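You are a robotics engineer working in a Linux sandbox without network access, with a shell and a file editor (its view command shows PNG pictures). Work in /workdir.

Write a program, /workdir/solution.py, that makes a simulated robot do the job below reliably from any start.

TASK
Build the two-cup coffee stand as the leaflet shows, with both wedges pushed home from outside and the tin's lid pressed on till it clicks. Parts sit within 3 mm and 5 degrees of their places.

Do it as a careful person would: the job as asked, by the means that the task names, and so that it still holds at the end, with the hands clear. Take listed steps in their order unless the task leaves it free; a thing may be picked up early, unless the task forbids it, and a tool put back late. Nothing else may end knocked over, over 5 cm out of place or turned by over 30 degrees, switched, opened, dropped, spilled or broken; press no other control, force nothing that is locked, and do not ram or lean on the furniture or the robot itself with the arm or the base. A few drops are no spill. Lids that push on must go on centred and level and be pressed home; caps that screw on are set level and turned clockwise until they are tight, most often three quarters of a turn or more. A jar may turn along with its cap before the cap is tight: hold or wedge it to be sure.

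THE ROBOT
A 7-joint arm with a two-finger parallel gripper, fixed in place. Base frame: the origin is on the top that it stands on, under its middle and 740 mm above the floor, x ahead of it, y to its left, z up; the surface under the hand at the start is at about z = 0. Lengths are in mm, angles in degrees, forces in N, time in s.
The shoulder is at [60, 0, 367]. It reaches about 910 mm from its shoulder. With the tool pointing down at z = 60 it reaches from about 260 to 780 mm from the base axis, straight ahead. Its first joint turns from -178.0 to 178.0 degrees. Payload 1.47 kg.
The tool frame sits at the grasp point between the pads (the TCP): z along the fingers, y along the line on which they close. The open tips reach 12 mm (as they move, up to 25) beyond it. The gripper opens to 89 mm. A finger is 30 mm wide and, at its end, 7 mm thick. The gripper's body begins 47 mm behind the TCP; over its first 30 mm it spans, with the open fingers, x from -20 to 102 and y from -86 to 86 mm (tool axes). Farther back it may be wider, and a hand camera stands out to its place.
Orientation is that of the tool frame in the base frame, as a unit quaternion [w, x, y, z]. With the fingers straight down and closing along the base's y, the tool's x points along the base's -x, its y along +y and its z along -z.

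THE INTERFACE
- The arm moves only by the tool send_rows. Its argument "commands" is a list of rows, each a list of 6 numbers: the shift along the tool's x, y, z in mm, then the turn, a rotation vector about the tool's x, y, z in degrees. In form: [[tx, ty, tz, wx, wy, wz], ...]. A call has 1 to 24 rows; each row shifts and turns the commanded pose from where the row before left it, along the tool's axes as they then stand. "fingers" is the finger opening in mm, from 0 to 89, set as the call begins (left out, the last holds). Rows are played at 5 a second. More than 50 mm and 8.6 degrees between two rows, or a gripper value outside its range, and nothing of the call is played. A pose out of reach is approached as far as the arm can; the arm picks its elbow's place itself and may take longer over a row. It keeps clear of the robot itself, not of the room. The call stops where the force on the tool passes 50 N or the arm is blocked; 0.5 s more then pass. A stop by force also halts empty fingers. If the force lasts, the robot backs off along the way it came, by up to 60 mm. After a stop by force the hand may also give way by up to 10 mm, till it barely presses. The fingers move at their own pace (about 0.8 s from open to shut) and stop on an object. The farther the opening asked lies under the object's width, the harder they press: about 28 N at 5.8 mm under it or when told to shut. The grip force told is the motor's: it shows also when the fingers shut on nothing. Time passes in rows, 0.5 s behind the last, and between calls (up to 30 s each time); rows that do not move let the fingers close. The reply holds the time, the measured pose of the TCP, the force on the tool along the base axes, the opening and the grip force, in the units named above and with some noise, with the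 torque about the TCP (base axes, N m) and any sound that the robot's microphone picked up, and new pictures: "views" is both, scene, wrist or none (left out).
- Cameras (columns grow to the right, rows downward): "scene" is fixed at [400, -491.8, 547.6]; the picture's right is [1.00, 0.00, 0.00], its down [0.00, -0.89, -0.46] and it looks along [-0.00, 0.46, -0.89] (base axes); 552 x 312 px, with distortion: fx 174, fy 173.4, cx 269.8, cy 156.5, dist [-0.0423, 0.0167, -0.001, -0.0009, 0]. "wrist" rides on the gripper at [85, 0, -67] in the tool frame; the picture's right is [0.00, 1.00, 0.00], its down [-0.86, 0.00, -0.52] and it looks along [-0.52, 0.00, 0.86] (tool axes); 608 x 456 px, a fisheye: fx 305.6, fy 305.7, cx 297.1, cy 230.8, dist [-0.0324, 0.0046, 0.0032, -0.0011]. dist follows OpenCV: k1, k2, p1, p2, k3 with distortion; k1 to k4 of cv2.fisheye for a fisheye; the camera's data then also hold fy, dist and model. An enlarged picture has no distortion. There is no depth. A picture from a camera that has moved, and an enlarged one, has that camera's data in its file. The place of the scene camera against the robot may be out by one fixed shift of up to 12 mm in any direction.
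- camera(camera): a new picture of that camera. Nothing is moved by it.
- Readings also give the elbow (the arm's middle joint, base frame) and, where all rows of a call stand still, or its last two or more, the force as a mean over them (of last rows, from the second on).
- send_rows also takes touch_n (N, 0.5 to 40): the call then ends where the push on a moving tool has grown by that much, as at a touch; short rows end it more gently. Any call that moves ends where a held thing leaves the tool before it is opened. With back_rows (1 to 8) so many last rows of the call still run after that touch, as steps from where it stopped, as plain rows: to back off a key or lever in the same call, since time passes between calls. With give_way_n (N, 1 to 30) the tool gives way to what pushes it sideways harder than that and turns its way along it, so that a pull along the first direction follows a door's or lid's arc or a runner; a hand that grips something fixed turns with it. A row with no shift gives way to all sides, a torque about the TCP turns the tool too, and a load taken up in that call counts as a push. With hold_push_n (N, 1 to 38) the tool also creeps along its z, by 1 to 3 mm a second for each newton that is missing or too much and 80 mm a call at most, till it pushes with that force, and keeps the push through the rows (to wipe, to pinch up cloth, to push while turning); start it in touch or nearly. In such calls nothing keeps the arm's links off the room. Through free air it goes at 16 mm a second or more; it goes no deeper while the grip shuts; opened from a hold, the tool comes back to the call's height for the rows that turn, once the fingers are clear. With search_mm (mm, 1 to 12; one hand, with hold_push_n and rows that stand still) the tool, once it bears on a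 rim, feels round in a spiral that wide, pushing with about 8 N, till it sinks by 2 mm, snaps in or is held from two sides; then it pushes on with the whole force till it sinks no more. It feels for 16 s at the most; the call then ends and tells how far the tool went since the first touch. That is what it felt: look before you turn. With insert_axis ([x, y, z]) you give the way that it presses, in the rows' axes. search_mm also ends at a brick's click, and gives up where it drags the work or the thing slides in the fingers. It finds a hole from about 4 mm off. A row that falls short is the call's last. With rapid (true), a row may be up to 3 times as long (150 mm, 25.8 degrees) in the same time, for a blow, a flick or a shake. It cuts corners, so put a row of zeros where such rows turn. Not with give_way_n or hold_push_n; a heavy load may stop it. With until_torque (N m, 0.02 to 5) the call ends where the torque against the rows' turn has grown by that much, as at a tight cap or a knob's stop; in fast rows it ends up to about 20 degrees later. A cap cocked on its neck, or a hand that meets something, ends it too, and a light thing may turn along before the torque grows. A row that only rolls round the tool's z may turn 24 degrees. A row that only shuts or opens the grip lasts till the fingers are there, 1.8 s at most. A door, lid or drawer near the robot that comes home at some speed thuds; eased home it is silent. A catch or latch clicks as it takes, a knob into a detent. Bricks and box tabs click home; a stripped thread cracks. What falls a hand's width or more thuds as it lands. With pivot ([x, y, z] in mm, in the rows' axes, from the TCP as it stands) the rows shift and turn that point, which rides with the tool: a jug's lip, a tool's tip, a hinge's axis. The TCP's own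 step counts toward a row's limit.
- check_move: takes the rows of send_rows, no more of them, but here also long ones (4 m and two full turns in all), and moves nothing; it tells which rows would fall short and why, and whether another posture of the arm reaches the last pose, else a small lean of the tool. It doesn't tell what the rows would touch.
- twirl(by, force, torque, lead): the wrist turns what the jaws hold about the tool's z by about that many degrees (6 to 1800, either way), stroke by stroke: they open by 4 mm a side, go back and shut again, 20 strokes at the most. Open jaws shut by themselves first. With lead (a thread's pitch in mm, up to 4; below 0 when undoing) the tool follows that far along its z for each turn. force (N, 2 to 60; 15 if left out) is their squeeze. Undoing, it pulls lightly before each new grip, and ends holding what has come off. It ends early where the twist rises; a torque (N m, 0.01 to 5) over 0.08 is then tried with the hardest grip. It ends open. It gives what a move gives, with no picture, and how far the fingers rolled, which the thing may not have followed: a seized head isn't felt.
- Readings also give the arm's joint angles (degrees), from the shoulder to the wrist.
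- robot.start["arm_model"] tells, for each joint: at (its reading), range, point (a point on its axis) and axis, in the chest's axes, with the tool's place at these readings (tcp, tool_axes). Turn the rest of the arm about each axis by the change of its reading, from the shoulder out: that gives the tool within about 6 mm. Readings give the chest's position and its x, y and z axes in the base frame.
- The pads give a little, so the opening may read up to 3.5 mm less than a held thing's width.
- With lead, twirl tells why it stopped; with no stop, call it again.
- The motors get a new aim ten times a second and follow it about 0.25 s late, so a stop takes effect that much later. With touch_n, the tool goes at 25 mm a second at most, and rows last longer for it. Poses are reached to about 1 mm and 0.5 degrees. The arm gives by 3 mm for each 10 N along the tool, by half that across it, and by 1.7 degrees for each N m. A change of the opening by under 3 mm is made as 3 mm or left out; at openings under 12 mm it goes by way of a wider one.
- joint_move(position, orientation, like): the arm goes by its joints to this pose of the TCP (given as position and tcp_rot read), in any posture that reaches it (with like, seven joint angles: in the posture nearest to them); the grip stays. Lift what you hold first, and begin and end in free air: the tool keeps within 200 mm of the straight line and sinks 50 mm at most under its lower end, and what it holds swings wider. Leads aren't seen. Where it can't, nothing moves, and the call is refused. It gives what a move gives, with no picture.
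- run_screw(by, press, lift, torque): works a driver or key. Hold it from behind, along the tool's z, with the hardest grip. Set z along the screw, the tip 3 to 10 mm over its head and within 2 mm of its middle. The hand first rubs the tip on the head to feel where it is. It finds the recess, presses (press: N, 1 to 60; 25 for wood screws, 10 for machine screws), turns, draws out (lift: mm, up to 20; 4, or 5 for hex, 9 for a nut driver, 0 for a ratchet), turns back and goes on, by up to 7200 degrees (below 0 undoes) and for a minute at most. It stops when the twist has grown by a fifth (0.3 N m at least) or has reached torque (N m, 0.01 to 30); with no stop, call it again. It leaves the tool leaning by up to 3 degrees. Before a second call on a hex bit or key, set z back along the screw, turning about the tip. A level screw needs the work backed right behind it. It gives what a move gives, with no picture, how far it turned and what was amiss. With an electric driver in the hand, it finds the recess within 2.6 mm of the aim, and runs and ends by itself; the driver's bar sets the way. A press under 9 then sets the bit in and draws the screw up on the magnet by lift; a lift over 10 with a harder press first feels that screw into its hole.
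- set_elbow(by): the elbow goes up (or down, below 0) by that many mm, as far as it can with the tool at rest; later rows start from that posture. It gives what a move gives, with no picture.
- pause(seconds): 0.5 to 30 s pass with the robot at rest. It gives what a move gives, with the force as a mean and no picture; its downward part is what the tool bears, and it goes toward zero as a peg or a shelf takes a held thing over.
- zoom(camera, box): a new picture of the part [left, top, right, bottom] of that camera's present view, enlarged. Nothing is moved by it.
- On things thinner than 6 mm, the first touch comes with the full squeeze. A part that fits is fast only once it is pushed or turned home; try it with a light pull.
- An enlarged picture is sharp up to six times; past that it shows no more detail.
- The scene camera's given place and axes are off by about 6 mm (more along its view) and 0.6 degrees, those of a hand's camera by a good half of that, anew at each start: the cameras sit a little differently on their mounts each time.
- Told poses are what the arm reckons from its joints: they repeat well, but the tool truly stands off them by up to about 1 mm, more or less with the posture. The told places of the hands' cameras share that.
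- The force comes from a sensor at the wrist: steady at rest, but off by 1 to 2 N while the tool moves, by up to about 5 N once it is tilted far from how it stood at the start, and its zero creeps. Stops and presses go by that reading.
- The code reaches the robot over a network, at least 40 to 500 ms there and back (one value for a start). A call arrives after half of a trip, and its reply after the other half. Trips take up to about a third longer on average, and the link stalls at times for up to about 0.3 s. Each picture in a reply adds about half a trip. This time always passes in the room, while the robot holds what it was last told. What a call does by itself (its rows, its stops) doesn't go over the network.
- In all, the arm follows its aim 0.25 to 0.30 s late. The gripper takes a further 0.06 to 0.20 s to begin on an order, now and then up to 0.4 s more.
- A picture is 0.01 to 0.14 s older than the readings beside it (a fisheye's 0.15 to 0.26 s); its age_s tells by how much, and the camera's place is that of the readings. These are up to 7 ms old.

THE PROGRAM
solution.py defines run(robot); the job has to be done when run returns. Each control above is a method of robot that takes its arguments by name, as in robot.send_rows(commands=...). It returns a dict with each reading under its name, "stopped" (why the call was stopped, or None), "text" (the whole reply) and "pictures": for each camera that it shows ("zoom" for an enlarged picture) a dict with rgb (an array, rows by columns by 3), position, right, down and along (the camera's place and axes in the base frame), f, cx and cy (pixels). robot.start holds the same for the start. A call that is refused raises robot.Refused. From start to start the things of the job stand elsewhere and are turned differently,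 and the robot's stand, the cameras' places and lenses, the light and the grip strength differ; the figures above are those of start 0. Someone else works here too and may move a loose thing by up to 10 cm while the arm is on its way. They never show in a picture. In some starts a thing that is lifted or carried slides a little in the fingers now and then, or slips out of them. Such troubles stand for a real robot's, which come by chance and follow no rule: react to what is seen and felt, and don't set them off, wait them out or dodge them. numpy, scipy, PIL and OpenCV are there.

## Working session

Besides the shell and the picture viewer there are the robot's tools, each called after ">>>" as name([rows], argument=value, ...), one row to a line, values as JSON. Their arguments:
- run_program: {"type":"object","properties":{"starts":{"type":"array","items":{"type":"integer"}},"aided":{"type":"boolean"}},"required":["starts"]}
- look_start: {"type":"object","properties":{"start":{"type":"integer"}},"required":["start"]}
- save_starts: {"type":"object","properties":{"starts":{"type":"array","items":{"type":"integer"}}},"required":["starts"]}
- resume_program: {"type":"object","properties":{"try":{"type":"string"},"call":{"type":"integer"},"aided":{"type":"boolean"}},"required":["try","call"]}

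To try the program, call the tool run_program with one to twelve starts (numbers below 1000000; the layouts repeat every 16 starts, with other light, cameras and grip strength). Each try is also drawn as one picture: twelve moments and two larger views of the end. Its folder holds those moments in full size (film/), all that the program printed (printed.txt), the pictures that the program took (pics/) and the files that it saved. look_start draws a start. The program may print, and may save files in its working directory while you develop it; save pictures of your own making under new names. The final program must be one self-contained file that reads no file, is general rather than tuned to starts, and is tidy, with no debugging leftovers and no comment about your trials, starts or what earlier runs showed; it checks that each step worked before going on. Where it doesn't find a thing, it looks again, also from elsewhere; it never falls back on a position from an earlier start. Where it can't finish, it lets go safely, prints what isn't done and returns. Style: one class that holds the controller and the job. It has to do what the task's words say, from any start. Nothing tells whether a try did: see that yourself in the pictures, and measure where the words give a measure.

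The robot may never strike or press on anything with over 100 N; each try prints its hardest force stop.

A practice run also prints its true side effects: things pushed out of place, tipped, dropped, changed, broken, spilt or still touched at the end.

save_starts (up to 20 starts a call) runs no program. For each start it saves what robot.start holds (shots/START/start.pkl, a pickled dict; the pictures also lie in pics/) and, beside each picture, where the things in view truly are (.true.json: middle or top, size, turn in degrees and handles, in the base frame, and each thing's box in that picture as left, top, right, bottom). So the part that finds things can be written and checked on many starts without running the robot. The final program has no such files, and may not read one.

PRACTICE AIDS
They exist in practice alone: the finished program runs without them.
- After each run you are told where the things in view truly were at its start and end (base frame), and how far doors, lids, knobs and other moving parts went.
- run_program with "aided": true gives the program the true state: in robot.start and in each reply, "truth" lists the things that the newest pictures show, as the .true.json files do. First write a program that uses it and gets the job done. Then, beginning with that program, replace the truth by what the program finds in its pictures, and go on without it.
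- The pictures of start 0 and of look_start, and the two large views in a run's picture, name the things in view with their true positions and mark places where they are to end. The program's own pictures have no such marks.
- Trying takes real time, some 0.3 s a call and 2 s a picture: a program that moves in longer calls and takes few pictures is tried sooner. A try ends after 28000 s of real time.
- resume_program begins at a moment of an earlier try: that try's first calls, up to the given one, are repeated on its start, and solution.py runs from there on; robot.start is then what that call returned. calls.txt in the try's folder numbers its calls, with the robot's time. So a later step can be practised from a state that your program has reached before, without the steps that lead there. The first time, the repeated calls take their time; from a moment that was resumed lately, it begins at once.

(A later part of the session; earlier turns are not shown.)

>>> run_program(starts=[27,29,30,31,40,20], aided=true)

```text
start 27: the program ran to its end; ended at 3640 s after 2021 calls; force stops 0; side effects: none; picture: runs/050_start27/film.png
truly, at the start (base frame, mm): drip dish middle [299.0, -488.0, 8.0], turned -70.0 degrees; enamel cup middle [168.0, -510.0, 29.0], turned -67.0 degrees; stand upright middle [440.0, 195.0, 116.0], turned -90.0 degrees; locking wedge middle [143.0, -185.0, 12.0], turned -66.0 degrees; brass collar middle [161.0, -698.0, 11.0], turned -104.0 degrees; flannel coffee sock middle [433.0, -542.0, 72.0], turned -90.0 degrees; drip dish middle [279.0, -605.0, 8.0], turned -84.0 degrees; enamel cup middle [173.0, -605.0, 29.0], turned -110.0 degrees; stand upright middle [440.0, 130.0, 116.0], turned -90.0 degrees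; locking wedge middle [205.0, -206.0, 12.0], turned 88.0 degrees; brass collar middle [311.0, -707.0, 11.0], turned -97.0 degrees; flannel coffee sock middle [433.0, -628.0, 72.0], turned -90.0 degrees; name rail middle [375.0, 95.0, 36.0], turned -90.0 degrees; stand top board middle [247.0, 101.0, 7.0], turned -83.0 degrees; painted crest middle [445.0, 55.0, 42.0], turned -90.0 degrees; wooden coffee scoop middle [448.0, -17.0, 62.0], turned -90.0 degrees
truly, at the end (base frame, mm): stand upright middle [337.0, -114.0, 120.0], turned -90.0 degrees; locking wedge middle [330.0, -313.0, 215.0], turned 90.0 degrees; brass collar middle [298.0, -260.0, 200.0], turned -104.0 degrees; flannel coffee sock middle [271.0, -170.0, 172.0], turned -90.0 degrees; drip dish middle [298.0, -259.0, 32.0], turned -85.0 degrees; enamel cup middle [287.0, -261.0, 57.0], turned -90.0 degrees; stand upright middle [338.0, -314.0, 120.0], turned -90.0 degrees; locking wedge middle [201.0, -601.0, 6.0], turned 44.0 degrees; brass collar middle [298.0, -170.0, 200.0], turned -39.0 degrees; flannel coffee sock middle [271.0, -261.0, 172.0], turned -90.0 degrees; name rail middle [354.0, -214.0, 164.0], turned -90.0 degrees; stand top board middle [313.0, -214.0, 195.0], turned -90.0 degrees; painted crest middle [425.0, -540.0, 3.0], turned -74.0 degrees; wooden coffee scoop middle [360.0, -375.0, 66.0], turned -90.0 degrees; small coffee tin middle [293.0, -376.0, 51.0], turned -87.0 degrees; coffee tin lid middle [147.0, -289.0, 14.0], turned -75.0 degrees
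trouble 229 the cup slipped out of the fingers
trouble 367 the tin slipped out of the fingers
trouble 460 the hand has no room to take the tin
trouble 468 the hand has no room to take the tin
trouble 476 the hand has no room to take the tin
trouble 484 the hand has no room to take the tin
trouble 492 the hand has no room to take the tin
gave up lid the hand has no room to take the tin
trouble 589 the rail slipped out of the fingers
gave up wedge the wedge does not stay in its place
trouble 1393 the wedge slipped out of the fingers
trouble 1522 the crest slipped out of the fingers
trouble 1632 the hand has no room to take the crest
trouble 1644 the hand has no room to take the crest
trouble 1656 the hand has no room to take the crest
trouble 1668 the hand has no room to take the crest
gave up crest the hand has no room to take the crest
trouble 1785 the sock slipped out of the fingers

start 29: the program ran to its end; ended at 3047 s after 1573 calls; force stops 0; side effects: none; picture: runs/050_start29/film.png
truly, at the start (base frame, mm): drip dish middle [320.0, -499.0, 8.0], turned -95.0 degrees; enamel cup middle [223.0, -474.0, 29.0], turned -101.0 degrees; stand upright middle [440.0, 195.0, 116.0], turned -90.0 degrees; locking wedge middle [177.0, -135.0, 12.0], turned -83.0 degrees; brass collar middle [109.0, -639.0, 11.0], turned -112.0 degrees; flannel coffee sock middle [433.0, -542.0, 72.0], turned -90.0 degrees; drip dish middle [290.0, -591.0, 8.0], turned -95.0 degrees; enamel cup middle [108.0, -494.0, 29.0], turned -117.0 degrees; stand upright middle [440.0, 130.0, 116.0], turned -90.0 degrees; locking wedge middle [146.0, -215.0, 12.0], turned 93.0 degrees; brass collar middle [204.0, -707.0, 11.0], turned -73.0 degrees; flannel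 coffee sock middle [433.0, -628.0, 72.0], turned -90.0 degrees; name rail middle [375.0, 95.0, 36.0], turned -90.0 degrees; stand top board middle [216.0, 112.0, 7.0], turned -98.0 degrees; painted crest middle [445.0, 55.0, 42.0], turned -90.0 degrees; wooden coffee scoop middle [448.0, -17.0, 62.0], turned -90.0 degrees
truly, at the end (base frame, mm): stand upright middle [337.0, -115.0, 120.0], turned -90.0 degrees; locking wedge middle [328.0, -314.0, 215.0], turned 90.0 degrees; brass collar middle [297.0, -170.0, 201.0], turned -88.0 degrees; flannel coffee sock middle [556.0, -539.0, 50.0], turned -91.0 degrees; stand upright middle [337.0, -315.0, 120.0], turned -90.0 degrees; locking wedge middle [103.0, -142.0, 6.0], turned 162.0 degrees; brass collar middle [298.0, -260.0, 201.0], turned -15.0 degrees; flannel coffee sock middle [270.0, -261.0, 173.0], turned -90.0 degrees; stand top board middle [312.0, -215.0, 195.0], turned -90.0 degrees; painted crest middle [351.0, -214.0, 220.0], turned -90.0 degrees; wooden coffee scoop middle [357.0, -376.0, 66.0], turned -90.0 degrees; small coffee tin middle [291.0, -376.0, 51.0], turned 149.0 degrees; coffee tin lid middle [291.0, -376.0, 90.0], turned -100.0 degrees; coffee stand base middle [315.0, -250.0, 14.0], turned -90.0 degrees
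trouble 116 the dish slipped out of the fingers
trouble 199 the cup slipped out of the fingers
trouble 292 the tin slipped out of the fingers
trouble 517 the upright does not go in
trouble 564 the rail slipped out of the fingers
trouble 656 the board slipped out of the fingers
trouble 782 the wedge slipped out of the fingers
trouble 803 the hand has no room to take the wedge
trouble 824 the hand has no room to take the wedge
trouble 845 the hand has no room to take the wedge
trouble 866 the hand has no room to take the wedge
gave up wedge the hand has no room to take the wedge
trouble 958 the crest slipped out of the fingers
trouble 1105 the sock slipped out of the fingers
trouble 1343 the sock is nowhere to be seen
trouble 1424 the arm finds no way: it found no way there; nothing moved
trouble 1445 the arm finds no way: it found no way there; nothing moved
trouble 1471 the arm finds no way: it found no way there; nothing moved
gave up sock the arm finds no way: it found no way there; nothing moved

start 30: the program ran to its end; ended at 2584 s after 1303 calls; force stops 0; side effects: none; picture: runs/050_start30/film.png
truly, at the start (base frame, mm): drip dish middle [206.0, -501.0, 8.0], turned -121.0 degrees; enamel cup middle [88.0, -468.0, 29.0], turned -108.0 degrees; stand upright middle [440.0, 195.0, 116.0], turned -90.0 degrees; locking wedge middle [157.0, -159.0, 12.0], turned -91.0 degrees; brass collar middle [188.0, -711.0, 11.0], turned -89.0 degrees; flannel coffee sock middle [433.0, -542.0, 72.0], turned -90.0 degrees; drip dish middle [312.0, -501.0, 8.0], turned -80.0 degrees; enamel cup middle [144.0, -608.0, 29.0], turned -91.0 degrees; stand upright middle [440.0, 130.0, 116.0], turned -90.0 degrees; locking wedge middle [199.0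, -165.0, 12.0], turned 60.0 degrees; brass collar middle [337.0, -733.0, 11.0], turned -82.0 degrees; flannel coffee sock middle [433.0, -628.0, 72.0], turned -90.0 degrees; name rail middle [375.0, 95.0, 36.0], turned -90.0 degrees; stand top board middle [221.0, 117.0, 7.0], turned -79.0 degrees; painted crest middle [445.0, 55.0, 42.0], turned -90.0 degrees; wooden coffee scoop middle [448.0, -17.0, 62.0], turned -90.0 degrees
truly, at the end (base frame, mm): drip dish middle [298.0, -261.0, 32.0], turned -129.0 degrees; enamel cup middle [286.0, -170.0, 57.0], turned -90.0 degrees; stand upright middle [337.0, -115.0, 120.0], turned -90.0 degrees; locking wedge middle [328.0, -116.0, 215.0], turned -90.0 degrees; brass collar middle [298.0, -170.0, 201.0], turned -137.0 degrees; flannel coffee sock middle [537.0, -542.0, 56.0], turned -90.0 degrees; drip dish middle [298.0, -170.0, 32.0], turned -75.0 degrees; enamel cup middle [286.0, -260.0, 57.0], turned -90.0 degrees; stand upright middle [337.0, -315.0, 120.0], turned -91.0 degrees; locking wedge middle [328.0, -314.0, 215.0], turned 89.0 degrees; brass collar middle [298.0, -260.0, 201.0], turned -48.0 degrees; flannel coffee sock middle [271.0, -260.0, 173.0], turned -90.0 degrees; name rail middle [353.0, -215.0, 164.0], turned -90.0 degrees; stand top board middle [313.0, -215.0, 195.0], turned -90.0 degrees; painted crest middle [351.0, -215.0, 220.0], turned -90.0 degrees; small coffee tin middle [292.0, -377.0, 51.0], turned -108.0 degrees
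trouble 93 the dish slipped out of the fingers
trouble 328 the scoop slipped out of the fingers
trouble 353 the hand has no room to take the scoop
trouble 363 the hand has no room to take the scoop
trouble 373 the hand has no room to take the scoop
trouble 383 the hand has no room to take the scoop
gave up scoop the hand has no room to take the scoop
trouble 515 the rail slipped out of the fingers
trouble 650 the board slipped out of the fingers
trouble 855 the collar slipped out of the fingers
trouble 983 the sock slipped out of the fingers
trouble 1120 the arm finds no way: it found no way there; nothing moved
trouble 1174 the arm finds no way: it found no way there; nothing moved
trouble 1214 the arm finds no way: it found no way there; nothing moved
trouble 1233 the arm finds no way: it found no way there; nothing moved
gave up sock the arm finds no way: it found no way there; nothing moved

start 31: the program ran to its end; ended at 1293 s after 755 calls; force stops 0; side effects: none; picture: runs/050_start31/film.png
truly, at the start (base frame, mm): drip dish middle [321.0, -486.0, 8.0], turned -90.0 degrees; enamel cup middle [79.0, -367.0, 29.0], turned -65.0 degrees; stand upright middle [440.0, 195.0, 116.0], turned -90.0 degrees; locking wedge middle [173.0, -106.0, 12.0], turned -83.0 degrees; brass collar middle [187.0, -724.0, 11.0], turned -121.0 degrees; flannel coffee sock middle [433.0, -542.0, 72.0], turned -90.0 degrees; drip dish middle [322.0, -579.0, 8.0], turned -86.0 degrees; enamel cup middle [94.0, -577.0, 29.0], turned -83.0 degrees; stand upright middle [440.0, 130.0, 116.0], turned -90.0 degrees; locking wedge middle [177.0, -214.0, 12.0], turned 86.0 degrees; brass collar middle [216.0, -617.0, 11.0], turned -63.0 degrees; flannel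 coffee sock middle [433.0, -628.0, 72.0], turned -90.0 degrees; name rail middle [375.0, 95.0, 36.0], turned -90.0 degrees; stand top board middle [207.0, 125.0, 7.0], turned -88.0 degrees; painted crest middle [445.0, 55.0, 42.0], turned -90.0 degrees; wooden coffee scoop middle [448.0, -17.0, 62.0], turned -90.0 degrees
truly, at the end (base frame, mm): drip dish middle [298.0, -170.0, 32.0], turned -66.0 degrees; enamel cup middle [286.0, -171.0, 57.0], turned -88.0 degrees; stand upright middle [337.0, -115.0, 120.0], turned -90.0 degrees; locking wedge middle [60.0, -480.0, 12.0], turned -113.0 degrees; brass collar middle [187.0, -724.0, 11.0], turned -121.0 degrees; flannel coffee sock middle [433.0, -542.0, 72.0], turned -90.0 degrees; drip dish middle [298.0, -261.0, 32.0], turned 5.0 degrees; enamel cup middle [286.0, -261.0, 57.0], turned -90.0 degrees; stand upright middle [337.0, -315.0, 120.0], turned -90.0 degrees; locking wedge middle [241.0, -500.0, 12.0], turned 86.0 degrees; brass collar middle [216.0, -617.0, 11.0], turned -63.0 degrees; flannel coffee sock middle [433.0, -628.0, 72.0], turned -90.0 degrees; name rail middle [314.0, 123.0, 4.0], turned -93.0 degrees; stand top board middle [207.0, 125.0, 7.0], turned -88.0 degrees; painted crest middle [445.0, 55.0, 42.0], turned -90.0 degrees; wooden coffee scoop middle [357.0, -376.0, 66.0], turned -90.0 degrees
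trouble 205 the cup slipped out of the fingers
trouble 331 the scoop slipped out of the fingers
trouble 528 the upright does not go in
trouble 645 the rail slipped out of the fingers
trouble 671 the hand has no room to take the rail
trouble 683 the hand has no room to take the rail
trouble 695 the hand has no room to take the rail
trouble 707 the hand has no room to take the rail
gave up rail the hand has no room to take the rail
trouble 734 there is no free spot for the board
trouble 739 there is no free spot for the board
trouble 743 there is no free spot for the board
trouble 747 there is no free spot for the board
trouble 751 there is no free spot for the board
gave up board there is no free spot for the board
FAILED at 11 755 RuntimeError('there is no free spot for the board')

start 40: the program ran to its end; ended at 1924 s after 1134 calls; force stops 0; side effects: none; picture: runs/050_start40/film.png
truly, at the start (base frame, mm): drip dish middle [291.0, -500.0, 8.0], turned -86.0 degrees; enamel cup middle [141.0, -500.0, 29.0], turned -102.0 degrees; stand upright middle [440.0, 195.0, 116.0], turned -90.0 degrees; locking wedge middle [189.0, -60.0, 12.0], turned -67.0 degrees; brass collar middle [203.0, -713.0, 11.0], turned -114.0 degrees; flannel coffee sock middle [433.0, -542.0, 72.0], turned -90.0 degrees; drip dish middle [317.0, -592.0, 8.0], turned -86.0 degrees; enamel cup middle [127.0, -603.0, 29.0], turned -98.0 degrees; stand upright middle [440.0, 130.0, 116.0], turned -90.0 degrees; locking wedge middle [192.0, -181.0, 12.0], turned 76.0 degrees; brass collar middle [323.0, -685.0, 11.0], turned -112.0 degrees; flannel coffee sock middle [433.0, -628.0, 72.0], turned -90.0 degrees; name rail middle [375.0, 95.0, 36.0], turned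 -90.0 degrees; stand top board middle [255.0, 139.0, 7.0], turned -100.0 degrees; painted crest middle [445.0, 55.0, 42.0], turned -90.0 degrees; wooden coffee scoop middle [448.0, -17.0, 62.0], turned -90.0 degrees
truly, at the end (base frame, mm): drip dish middle [298.0, -170.0, 32.0], turned -86.0 degrees; enamel cup middle [209.0, -354.0, 29.0], turned -137.0 degrees; stand upright middle [337.0, -115.0, 120.0], turned -89.0 degrees; locking wedge middle [333.0, -314.0, 215.0], turned 91.0 degrees; brass collar middle [301.0, -261.0, 200.0], turned 0.0 degrees; flannel coffee sock middle [538.0, -542.0, 57.0], turned -93.0 degrees; drip dish middle [301.0, -260.0, 32.0], turned -86.0 degrees; enamel cup middle [288.0, -261.0, 57.0], turned -89.0 degrees; stand upright middle [341.0, -315.0, 120.0], turned -89.0 degrees; locking wedge middle [328.0, -116.0, 215.0], turned -89.0 degrees; brass collar middle [299.0, -171.0, 201.0], turned 6.0 degrees; flannel coffee sock middle [433.0, -628.0, 72.0], turned -90.0 degrees; name rail middle [356.0, -215.0, 164.0], turned -89.0 degrees; stand top board middle [315.0, -215.0, 195.0], turned -89.0 degrees; painted crest middle [405.0, -170.0, 18.0], turned -89.0 degrees; wooden coffee scoop middle [363.0, -375.0, 66.0], turned -89.0 degrees
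trouble 205 the cup slipped out of the fingers
trouble 226 there is no free spot for the cup
trouble 230 there is no free spot for the cup
trouble 233 there is no free spot for the cup
trouble 236 there is no free spot for the cup
gave up cup there is no free spot for the cup
trouble 299 the tin slipped out of the fingers
trouble 539 the rail slipped out of the fingers
trouble 600 the board slipped out of the fingers
trouble 769 the crest slipped out of the fingers
trouble 826 the hand has no room to take the crest
trouble 838 the hand has no room to take the crest
trouble 850 the hand has no room to take the crest
trouble 862 the hand has no room to take the crest
gave up crest the hand has no room to take the crest
trouble 1001 the sock slipped out of the fingers
trouble 1108 the sock is nowhere to be seen
FAILED at 17 1134 AttributeError("'float' object has no attribute 'astype'")

start 20: the program ran to its end; ended at 1468 s after 892 calls; force stops 0; side effects: cf upright1 is still touched; picture: runs/050_start20/film.png
truly, at the start (base frame, mm): drip dish middle [292.0, -509.0, 8.0], turned -89.0 degrees; enamel cup middle [161.0, -476.0, 29.0], turned -110.0 degrees; stand upright middle [440.0, 195.0, 116.0], turned -90.0 degrees; locking wedge middle [131.0, -173.0, 12.0], turned -73.0 degrees; brass collar middle [214.0, -725.0, 11.0], turned -113.0 degrees; flannel coffee sock middle [433.0, -542.0, 72.0], turned -90.0 degrees; drip dish middle [307.0, -600.0, 8.0], turned -97.0 degrees; enamel cup middle [180.0, -594.0, 29.0], turned -81.0 degrees; stand upright middle [440.0, 130.0, 116.0], turned -90.0 degrees; locking wedge middle [183.0, -182.0, 12.0], turned 108.0 degrees; brass collar middle [312.0, -721.0, 11.0], turned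 -102.0 degrees; flannel coffee sock middle [433.0, -628.0, 72.0], turned -90.0 degrees; name rail middle [375.0, 95.0, 36.0], turned -90.0 degrees; stand top board middle [241.0, 97.0, 7.0], turned -86.0 degrees; painted crest middle [445.0, 55.0, 42.0], turned -90.0 degrees; wooden coffee scoop middle [448.0, -17.0, 62.0], turned -90.0 degrees
truly, at the end (base frame, mm): drip dish middle [298.0, -171.0, 32.0], turned -89.0 degrees; enamel cup middle [287.0, -171.0, 57.0], turned -90.0 degrees; stand upright middle [440.0, 195.0, 116.0], turned -90.0 degrees; locking wedge middle [321.0, -480.0, 12.0], turned -133.0 degrees; brass collar middle [214.0, -725.0, 11.0], turned -113.0 degrees; flannel coffee sock middle [433.0, -542.0, 72.0], turned -90.0 degrees; drip dish middle [297.0, -261.0, 32.0], turned -96.0 degrees; enamel cup middle [286.0, -261.0, 57.0], turned -90.0 degrees; stand upright middle [337.0, -315.0, 137.0], turned 90.0 degrees; locking wedge middle [261.0, -502.0, 12.0], turned 107.0 degrees; brass collar middle [312.0, -721.0, 11.0], turned -102.0 degrees; flannel coffee sock middle [433.0, -628.0, 72.0], turned -90.0 degrees; name rail middle [375.0, 95.0, 36.0], turned -90.0 degrees; stand top board middle [241.0, 97.0, 7.0], turned -86.0 degrees; painted crest middle [445.0, 55.0, 42.0], turned -90.0 degrees; wooden coffee scoop middle [358.0, -377.0, 66.0], turned -90.0 degrees
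trouble 90 the dish slipped out of the fingers
trouble 329 the tin slipped out of the fingers
trouble 513 the upright slipped out of the fingers
trouble 608 the upright does not go in
trouble 679 the upright does not go in
trouble 750 the upright does not go in
trouble 821 the upright does not go in
gave up upright the upright does not go in
FAILED at 8 892 RuntimeError('the upright does not go in')
```

```bash
cd /workdir; cat > tmp/sec.sh <<'E'
sec () 
{ 
    awk -v a="== $3 " -v b="== $(($3+1)) " 'index($0,a)==1{p=1} index($0,b)==1{p=0} p' runs/0$1_start$2/log.txt | sed 's/stopped in row \([0-9]*\): the force on the tool changed by as much as was asked; th\?/TOUCH\1/; s/ q\[[^]]*\]//; s/ | t: .*//; s/  */ /g; s/send_ //' | grep -v "^Trying again" | cut -c1-${5:-170} | head -${4:-30}
}
E
source tmp/sec.sh; sec 50 20 8 45; echo; sec 50 29 9 14; sec 50 29 9 100 | tail -8
```

```text
== 8 upright: call 502 t 881.6 cpu 120
 grip upright #0 lean 0 yaw 180 spin 0 room 24.5
 v110 upright ok 0.86 at [441. 129.8 22.5 0.2 -0. -0. ] d [ 0.3 0. -0. -0. 0. 0.3] TRUE[-1. 0.2 0. ] y0 t0/0
 v111 upright ok 0.86 at [440.7 129.9 22.5 0.4 0. 0. ] d [-0.3 0.1 -0. 0. 0. 0.2] TRUE[-0.7 0.1 0. ] y0 t0/0
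 #513 t899.5 {} p[431.7, 129.7, 304.2] F[0.3, -0.5, -0.1] w0.0/20.8 stopped in row 4: the held thing left the tool; the commanded pose is now t 
TROUBLE 513 899.5 the upright slipped out of the fingers
 v112 base ok 0.85 at [ 315.7 -250.4 27.8 -0. -0. -0. ] d [-0.1 0. -0. -0. -0. 0.4]
FIND AGAIN upright [440.65 129.93 22.5 0.42 0. 0. ] near [431.76 129.64 274.2 ]
 make_out v[113, 114] upright at [441. 130. 116.] 1 -> 0.12 [433.2 124.3 22.5 0.1 -0.2 0.2] TRUE[ 7.2 71.1 0. ] y0 t0/0 cpu 1
 make_out v[116, 117] upright at [575. 126. 9.] 1002 -> 0.89 [451. 128.3 44.6 -0.6 57.2 0.8] TRUE[-0.6 0.9 2.8] y0 t57/57 cpu 58
FOUND [451. 128.26 44.59 -0.62 57.19 0.8 ]
 grip upright #234 lean 0 yaw -1 spin 180 room 6.1
 v118 upright ok 0.76 at [450.5 129.2 44.6 -0.6 57.2 0.8] d [-0.3 1. -0.5 -0. 0. 0. ] TRUE[-0. -0.1 2.8] y0 t57/57
 v119 upright ok 0.61 at [450.6 129.4 44.6 -0.8 57.2 0.8] d [ 0.1 0.2 0.1 0.2 -0. -0.1] TRUE[-0.1 0. 2.8] y0 t57/57
 v120 held upright 0.73 0.80 at [ 336.4 -315. 90.8 179.7 -1.1 -0. ] d [-1.9 -1.2 0.1 -0. -0.1 1.1] TRUE[ 1.8 0. -1.3] y0 t0/1
 v121 base ok 0.68 at [ 316.8 -250.5 27.8 -0.4 -0. 0. ] d [ 1. -0.1 -0. 0. 0. 0. ]
 #557 t1004.1 {'touch_n': 4} p[347.1, -316.0, 94.9] F[0.1, -0.7, 0.0] w17.9/27.9 TOUCH3 
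 #560 t1008.1 {'touch_n': 4} p[346.2, -315.4, 95.0] F[-0.2, -0.3, 0.0] w17.9/28.1 TOUCH4 
 #563 t1012.0 {'touch_n': 4} p[345.8, -315.5, 94.8] F[0.2, -0.6, -0.1] w17.9/27.6 TOUCH3 
 #566 t1015.9 {'touch_n': 4} p[346.1, -316.1, 94.7] F[-0.1, -0.4, -0.2] w17.9/27.2 TOUCH3 
 #569 t1019.8 {'touch_n': 4} p[347.0, -316.2, 94.8] F[0.0, -0.3, -0.1] w17.9/28.5 TOUCH3 
 #572 t1023.7 {'touch_n': 4} p[347.5, -315.8, 94.9] F[-0.1, -0.3, 0.0] w17.9/28.4 TOUCH3 
 #575 t1027.7 {'touch_n': 4} p[346.8, -315.2, 94.7] F[0.1, -0.6, -0.2] w17.9/27.8 TOUCH3 
 #578 t1031.6 {'touch_n': 4} p[346.4, -315.2, 94.6] F[0.1, -0.4, -0.3] w17.9/27.4 TOUCH3 
 #581 t1035.5 {'touch_n': 4} p[345.3, -315.5, 94.6] F[0.3, -0.2, -0.2] w17.9/27.6 TOUCH3 
 #584 t1039.4 {'touch_n': 4} p[345.7, -316.7, 94.5] F[-0.3, -0.5, -0.3] w17.9/27.7 TOUCH3 
 #587 t1043.3 {'touch_n': 4} p[345.9, -317.0, 94.8] F[0.0, -0.2, 0.0] w17.9/27.9 TOUCH3 
 #590 t1047.3 {'touch_n': 4} p[346.8, -316.9, 94.7] F[0.0, -0.1, -0.1] w17.9/28.1 TOUCH3 
 #593 t1051.2 {'touch_n': 4} p[347.6, -316.4, 94.6] F[-0.1, -0.4, -0.3] w17.9/27.8 TOUCH3 
 #596 t1055.2 {'touch_n': 4} p[347.3, -316.4, 94.5] F[0.1, -0.4, 0.0] w17.9/27.9 TOUCH3 
 #599 t1059.0 {'touch_n': 4} p[347.8, -315.7, 94.7] F[-0.1, -0.5, -0.2] w17.9/28.3 TOUCH3 
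 #602 t1062.9 {'touch_n': 4} p[347.3, -313.8, 94.6] F[-0.1, -0.2, -0.1] w17.9/28.2 TOUCH3 
 #605 t1066.8 {'touch_n': 4} p[346.1, -314.3, 94.4] F[-0.3, -0.6, -0.2] w17.9/27.5 TOUCH3 
 #608 t1070.7 {'touch_n': 4} p[345.7, -314.5, 94.3] F[-0.3, -0.3, -0.2] w17.9/27.6 TOUCH3 
TROUBLE 608 1070.7 the upright does not go in
 v122 base ok 0.89 at [ 316. -249.9 27.8 -0.3 -0. -0. ] d [-0.8 0.5 -0. -0. 0. 0.1]
 v123 held upright 0.81 0.81 at [ 338.1 -315.2 89.4 179.7 0.2 -0.2] d [-0.2 -0.1 0. 0. -0.1 -0.1] TRUE[ 1.2 -0.6 -0.9] y0 t2/0
 v124 base ok 0.69 at [ 316.9 -250.4 27.8 -0.4 -0. 0. ] d [ 0.2 0.1 -0. 0. -0. 0. ]
 #628 t1103.8 {'touch_n': 4} p[346.6, -315.0, 94.6] F[0.1, -0.3, 0.0] w17.9/28.2 TOUCH3 
 #631 t1107.7 {'touch_n': 4} p[346.6, -315.4, 94.6] F[0.0, -0.4, 0.3] w17.9/27.7 TOUCH3 
 #634 t1111.6 {'touch_n': 4} p[346.3, -316.0, 94.5] F[-0.2, -0.4, 0.0] w17.9/27.6 TOUCH4 
 #637 t1115.5 {'touch_n': 4} p[345.9, -315.8, 94.2] F[-0.2, -0.4, 0.0] w17.9/27.9 TOUCH3 
 #640 t1119.4 {'touch_n': 4} p[346.4, -316.5, 94.3] F[-0.1, -0.4, 0.1] w17.9/27.7 TOUCH3 
 #643 t1123.3 {'touch_n': 4} p[347.2, -315.3, 94.5] F[-0.1, -0.3, 0.3] w17.9/28.0 TOUCH3 
 #646 t1127.2 {'touch_n': 4} p[346.8, -315.1, 94.5] F[-0.2, -0.2, 0.1] w17.9/27.6 TOUCH3 

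== 9 upright: call 439 t 739.4 cpu 118
 grip upright #0 lean 0 yaw 180 spin 0 room 25.0
 v97 upright ok 0.91 at [440.1 194.9 22.5 0.1 0. -0. ] d [ 0.8 -0.5 0. -0. 0. 0.1] TRUE[-0.1 0.1 0. ] y0 t0/0
 v98 upright ok 0.85 at [439.8 194.9 22.5 0.2 0. 0. ] d [-0.3 -0. -0. 0. 0. 0.2] TRUE[0.2 0.1 0. ] y0 t0/0
 v99 held upright 0.89 0.89 at [ 564. -318.8 88.5 0.1 -0.1 0.3] d [ 0.1 0.2 -0. 0. 0. -0. ] TRUE[ 0.2 -0.8 0. ] y0 t0/0
 v100 base ok 1.00 at [ 314.9 -249.8 27.8 0. 0. 0. ] d [ 0.2 0.1 0. -0. 0. -0. ]
 #466 t784.2 {'touch_n': 4} p[327.4, -116.2, 243.1] F[0.5, 0.5, 1.2] w17.9/27.8 TOUCH2 
 #469 t788.4 {'touch_n': 4} p[328.0, -114.9, 243.1] F[0.0, 0.5, 0.5] w17.9/28.2 TOUCH4 
 #472 t792.1 {'touch_n': 4} p[328.6, -115.3, 243.0] F[-0.2, 0.6, 0.9] w17.9/28.0 TOUCH3 
 #475 t795.9 {'touch_n': 4} p[327.9, -114.7, 243.1] F[-0.5, 0.7, 0.7] w17.9/27.9 TOUCH3 
 #478 t799.7 {'touch_n': 4} p[327.7, -115.2, 242.7] F[-0.4, 0.2, 0.4] w17.9/27.8 TOUCH3 
 #481 t803.6 {'touch_n': 4} p[326.9, -115.5, 242.9] F[-0.5, 0.6, 0.8] w17.9/27.9 TOUCH4 
 #484 t807.4 {'touch_n': 4} p[326.9, -115.3, 243.1] F[0.1, 0.2, 0.6] w17.9/27.9 TOUCH4 
 #487 t811.3 {'touch_n': 4} p[327.8, -116.2, 242.7] F[0.2, 0.7, 0.5] w17.9/27.6 TOUCH4 
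 v101 base ok 0.92 at [ 314. -248.5 27.8 0. 0. 0. ] d [-0.9 1.2 0. 0. 0. 0. ]
 v102 held upright 0.28 0.80 at [ 554.9 -319.2 86. 0. 3. 0.1] d [ 1.4 2.2 0. 0.1 -0.1 3. ] TRUE[-0.9 0.3 -0.4] y0 t3/3
 v103 base ok 0.67 at [ 314.3 -249.8 27.8 0. 0. 0. ] d [ 0.4 -1.3 -0. 0. -0. -0. ]
 before press [-0.16 -0.24 -0.82 -0.05 0.09 0.14]
 #540 t888.8 {'touch_n': 10} p[326.0, -115.4, 224.9] F[-0.4, 0.0, 0.8] w17.9/27.8 TOUCH5 
 after press [ 0.64 -0.14 -0.82 -0.05 0.09 0.14]
 v104 upright ok 0.92 at [ 334.3 -115. 27.2 -0. 0.8 -0. ] d [-2. -0.1 -0.6 -0. 0.8 -0. ] TRUE[ 1.3 -0.1 -0.7] y0 t0/1
 SEATED upright [-2. -0.1 -0.6 -0. 0.8 -0. ] nominal [-2.01 -0.13 -0.57] []
```

```bash
cd /workdir; source tmp/sec.sh; sec 50 27 5 60 | tail -8;  sec 50 27 6 60 | tail -7; sec 50 27 7 6; echo; sec 50 27 12 500 | grep -v "^ #" | head -50
```

```text
 v95 held tin 0.40 0.84 at [ 290. -375.3 72.7 0. -1.3 0.1] d [ 1.3 -1.2 -0.2 -0. 0. 1.1]
 v96 base ok 0.95 at [ 314.2 -248.9 27.8 -0. -0. 0. ] d [-0.8 0.3 -0. -0. -0. 0. ]
 #403 t752.3 {'touch_n': 4} p[284.6, -376.8, 72.0] F[-0.3, 1.1, 1.0] w52.8/26.4 TOUCH8 
 before press [-0.28 -0.55 0.64 0.03 -0.38 -0.13]
 #404 t753.9 {'touch_n': 8} p[284.7, -377.2, 72.0] F[0.1, 0.5, 0.7] w52.8/26.5 TOUCH5 
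 after press [-0.18 -0.95 0.64 0.03 -0.38 -0.13]
 v97 tin ok 0.53 at [ 289.6 -376.4 20.2 0. -0.4 -0. ] d [-0.6 -1.5 0.4 -0. -0.4 0. ]
 SEATED tin [-0.6 -1.5 0.4 -0. -0.4 0. ] nominal [-0.57 -1.52 0.45] []
 v100 held scoop 0.97 0.97 at [ 354.8 -374.3 74.1 -0.1 -0.1 -0.1] d [-0.4 -0.3 0.6 0.1 0. 0. ] TRUE[-0.1 1.2 -0.6] y0 t0/0
 v101 base ok 0.89 at [ 314.7 -249.5 27.8 -0. -0. 0. ] d [ 0.5 -0.7 0. 0. -0. 0. ]
 before press [ 0.7 -0.38 -0.57 -0. -0.15 -0.12]
 #435 t799.3 {'touch_n': 6} p[357.7, -375.8, 112.1] F[0.2, 0.6, 0.8] w16.7/27.1 TOUCH4 
 after press [ 0.7 0.01 -0.57 -0. -0.14 0.04]
 v102 scoop ok 0.86 at [ 355.7 -376.1 10. -0.7 -0.8 -0. ] d [ 0.3 -0.6 0.2 -0.3 -0.1 -0. ] TRUE[-0.4 1.2 -1.6] y1 t0/1
 SEATED scoop [ 1. -0.6 0.2 -0. -0.8 -0.7] nominal [ 1.02 -0.59 0.22] []
== 7 lid: call 442 t 808.0 cpu 252
 v103 tin MISS 0.39 at [ 293. -377.6 20.2 0. -0.4 -0. ] d [ 2.9 -0.6 -0. 0. -0. 0. ]
FIND AGAIN tin [ 290.1 -377.06 20.25 0.01 -0.45 -0.04] near [ 289.86 -377.04 51.25]
 make_out v[104, 105] tin at [ 290. -377. 51.] 1 -> 0.37 [ 291.5 -375.6 19.6 -0.8 0.5 0.6] cpu 0
 make_out v[106, 107] tin at [ 291. -376. 51.] 1 -> 0.45 [ 291.5 -376.3 18.8 -0.9 -0.2 -0.4] cpu 0
 make_out v[109, 110] tin at [ 261. -209. 55.] 63 -> 0.75 [ 297.5 -171.7 90.6 -14.2 -1.2 175.9] cpu 16

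== 12 wedge: call 700 t 1229.7 cpu 319
 grip wedge #0 lean 0 yaw 84 spin 0 room 18.7
 v162 wedge MISS 0.18 at [ 319.8 -496.7 -0. -95.4 0. -0. ] d [ 6.6 -0.4 -0. -0. 0. 0.4] TRUE[ -5.8 -17.1 -5.9] y174 t90/0
FIND AGAIN wedge [ 320.88 -490.24 0. -95.82 0. 0. ] near [ 319.84 -500.39 11.9 ]
 make_out v[163, 164] wedge at [ 320. -500. 12.] 1 -> 0.23 [ 319.7 -499. 0.2 -95.3 -0. 0.2] TRUE[ -5.7 -14.8 -6.1] y174 t90/0 cpu 0
 make_out v[166, 167] wedge at [ 316. -522. 6.] 308 -> 0.93 [ 298.9 -531.9 7.2 79.3 3.6 90.1] TRUE[ 0.5 0.1 -0.5] y0 t90/90 cpu 6
FOUND [ 298.92 -531.89 7.17 79.29 3.57 90.05]
 grip wedge #168 lean 22 yaw -9 spin None room 21.5
 v168 wedge ok 0.97 at [ 298.8 -531.6 7.2 79.7 3.6 90.1] d [ 0.2 0. -0.2 -0. 0.4 -0. ] TRUE[ 0.7 -0.2 -0.5] y-1 t90/90
 v169 wedge ok 0.98 at [ 298.5 -531.5 7.2 79.6 3.6 90.1] d [ 0.1 0. -0.3 0. -0.1 0. ] TRUE[ 0.9 -0.3 -0.5] y-1 t90/90
 spot [ 324.34 -540.04 6.91 49.59 3.57 90.05] 0.1
 v170 held wedge 0.82 0.82 at [ 303.6 -515.2 85. 49.3 3.5 90.1] d [ 0.2 0.1 -0.2 0. 0.1 0. ] TRUE[ 0.7 -0.8 -0.3] y0 t90/90
FIND AGAIN wedge [ 324.97 -539.51 6.91 49.59 3.57 90.05] near [ 340.63 -539.47 6.27]
 make_out v[172, 173] wedge at [ 605. -155. 6.] 308 -> 0.46 [ 594. -129.6 15.8 129.6 -89.8 -31.7] TRUE[-223.6 -360.6 -14. ] y89 t0/90 cpu 15
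 make_out v[174, 175] wedge at [ 601. -110. 6.] 308 -> 0.45 [ 568.3 -144.5 29. 99.9 -43.1 175.7] TRUE[-194.6 -372.9 -15.3] y119 t0/137 cpu 15
 make_out v[177, 178] wedge at [ 341. -539. 6.] 308 -> 0.87 [ 325.8 -541.3 9. 50.9 -6.5 90.4] TRUE[ 0.6 -0. -1.1] y0 t90/90 cpu 16
FOUND [ 325.78 -541.34 8.99 50.89 -6.5 90.36]
 grip wedge #168 lean 22 yaw -42 spin None room 14.6
 v179 wedge ok 0.98 at [ 325.2 -540.7 9. 52.2 -6.5 90.4] d [ 0.1 -0. -0.8 0.1 1.3 -0. ] TRUE[ 1.2 -1. -1.1] y-1 t90/90
 v180 wedge ok 0.85 at [ 324.8 -540.2 9. 52.2 -6.5 90.4] d [ 0.2 -0. -0.7 0. 0.1 -0. ] TRUE[ 1.6 -1.5 -1.1] y-1 t90/90
 spot [ 324.38 -540.73 8.69 52.24 -6.5 90.36] 0.1
 v181 held wedge 0.77 0.77 at [ 294.1 -528. 86.9 52.2 -6.4 90.3] d [ 0.1 0.3 -0.1 0. 0. 0.1] TRUE[ 1.3 -0.7 -0. ] y-1 t90/90
FIND AGAIN wedge [ 324.29 -540.88 8.69 52.24 -6.5 90.36] near [ 339.91 -540.14 9.77]
 make_out v[183, 184] wedge at [ 604. -155. 6.] 308 -> 0.43 [ 595.7 -140.2 15.7 4.8 -89.5 93.6] TRUE[-225.5 -350. -13.9] y-147 t0/90 cpu 15
 make_out v[185, 186] wedge at [ 601. -109. 6.] 308 -> 0.50 [ 569.1 -127.3 42.5 94.4 85.8 178.5] TRUE[-198.2 -363.6 -19.4] y124 t0/94 cpu 15
 make_out v[188, 189] wedge at [ 340. -540. 6.] 308 -> 0.89 [ 324.8 -541.9 8.6 51. -5.6 90.5] TRUE[ 0.6 0.5 -0.5] y0 t90/90 cpu 16
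FOUND [ 324.78 -541.87 8.59 51.03 -5.59 90.5 ]
 grip wedge #93 lean -30 yaw 138 spin None room 23.7
 v190 wedge ok 0.98 at [ 324.9 -542. 8.6 51.1 -5.6 90.5] d [-0. 0. 0.2 0. 0. -0. ] TRUE[ 0.5 0.6 -0.5] y0 t90/90
 v191 wedge ok 0.95 at [ 324.9 -541.7 8.6 50.9 -5.6 90.5] d [ 0.3 -0. -0.2 -0. -0.1 0. ] TRUE[ 0.4 0.3 -0.5] y0 t90/90
 spot [ 324.36 -540.39 8.51 50.93 -5.59 90.5 ] 0.1
 v192 held wedge 0.99 0.99 at [ 286.6 -519.7 81. 50.9 -5.6 90.7] d [ 0.1 0.3 -0.1 -0. -0. -0. ] TRUE[-0.3 0.3 0.2] y0 t90/91
FIND AGAIN wedge [ 323.89 -540.81 8.51 50.93 -5.59 90.5 ] near [ 339.53 -540.42 9.4 ]
 make_out v[194, 195] wedge at [ 602. -154. 6.] 308 -> 0.41 [ 596.6 -145.6 15.8 9.2 -89.6 -92.3] TRUE[-223.2 -368.3 -14. ] y-151 t0/90 cpu 15
 make_out v[197, 198] wedge at [ 340. -540. 6.] 308 -> 0.89 [ 323.7 -540.9 8.4 50.6 -6.4 90.2] TRUE[ 0.6 0.6 -0.5] y0 t90/90 cpu 16
FOUND [ 323.74 -540.92 8.37 50.55 -6.38 90.21]
 grip wedge #162 lean 12 yaw -41 spin None room 2.6
 v199 wedge ok 0.97 at [ 323.8 -540.3 8.4 51.9 -6.4 90.2] d [ 0.5 -0.1 -0.3 0.1 1.3 -0. ] TRUE[ 0.5 -0.3 -0.5] y-1 t90/90
 v200 wedge ok 0.93 at [ 323.4 -540.3 8.4 52.4 -6.4 90.2] d [-0.3 0. -0.3 0.1 0.5 -0. ] TRUE[ 1. -0.4 -0.5] y-1 t90/90
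 spot [ 184.38 -600.78 8.6 52.43 -6.38 90.21] 0.1
 v201 held wedge 0.80 0.80 at [ 164.6 -596.2 90.4 52.5 -6.2 90.3] d [ 0.3 0.2 -0.3 0.1 -0. 0.1] TRUE[ 0.8 -0.6 -0.5] y-1 t91/90
FIND AGAIN wedge [ 184.19 -601.32 8.6 52.43 -6.38 90.21] near [ 199.81 -600.54 9.69]
 make_out v[203, 204] wedge at [ 204. -599. 6.] 308 -> 0.99 [ 185.2 -601. 6.8 50.8 3.5 90.4] TRUE[ 0.2 -0.3 -0.1] y0 t90/90 cpu 6
FOUND [ 185.18 -601.04 6.76 50.83 3.47 90.37]
 grip wedge #81 lean -12 yaw 142 spin None room 25.0
 v205 wedge ok 0.98 at [ 185.2 -601.3 6.8 50.9 3.5 90.4] d [-0.2 -0. 0.2 -0. 0. -0. ] TRUE[ 0.2 -0.1 -0.1] y0 t90/90
 v206 wedge ok 0.97 at [ 185.3 -601.2 6.8 50.8 3.5 90.4] d [ 0.1 0. 0. 0. -0.1 0. ] TRUE[ 0.1 -0.1 -0.1] y0 t90/90
 spot [ 184.35 -600.36 6.93 50.79 3.47 90.37] 0.0
 v207 held wedge 0.81 0.87 at [ 173.2 -584.9 88.9 50.7 3.5 87.4] d [-1. -1. 0. -0. 0.1 -3.1] TRUE[ 1.1 -0.4 1.1] y-1 t90/87
FIND AGAIN wedge [ 184.14 -601.13 6.93 50.79 3.47 90.37] near [ 199.79 -600.77 6.24]
```

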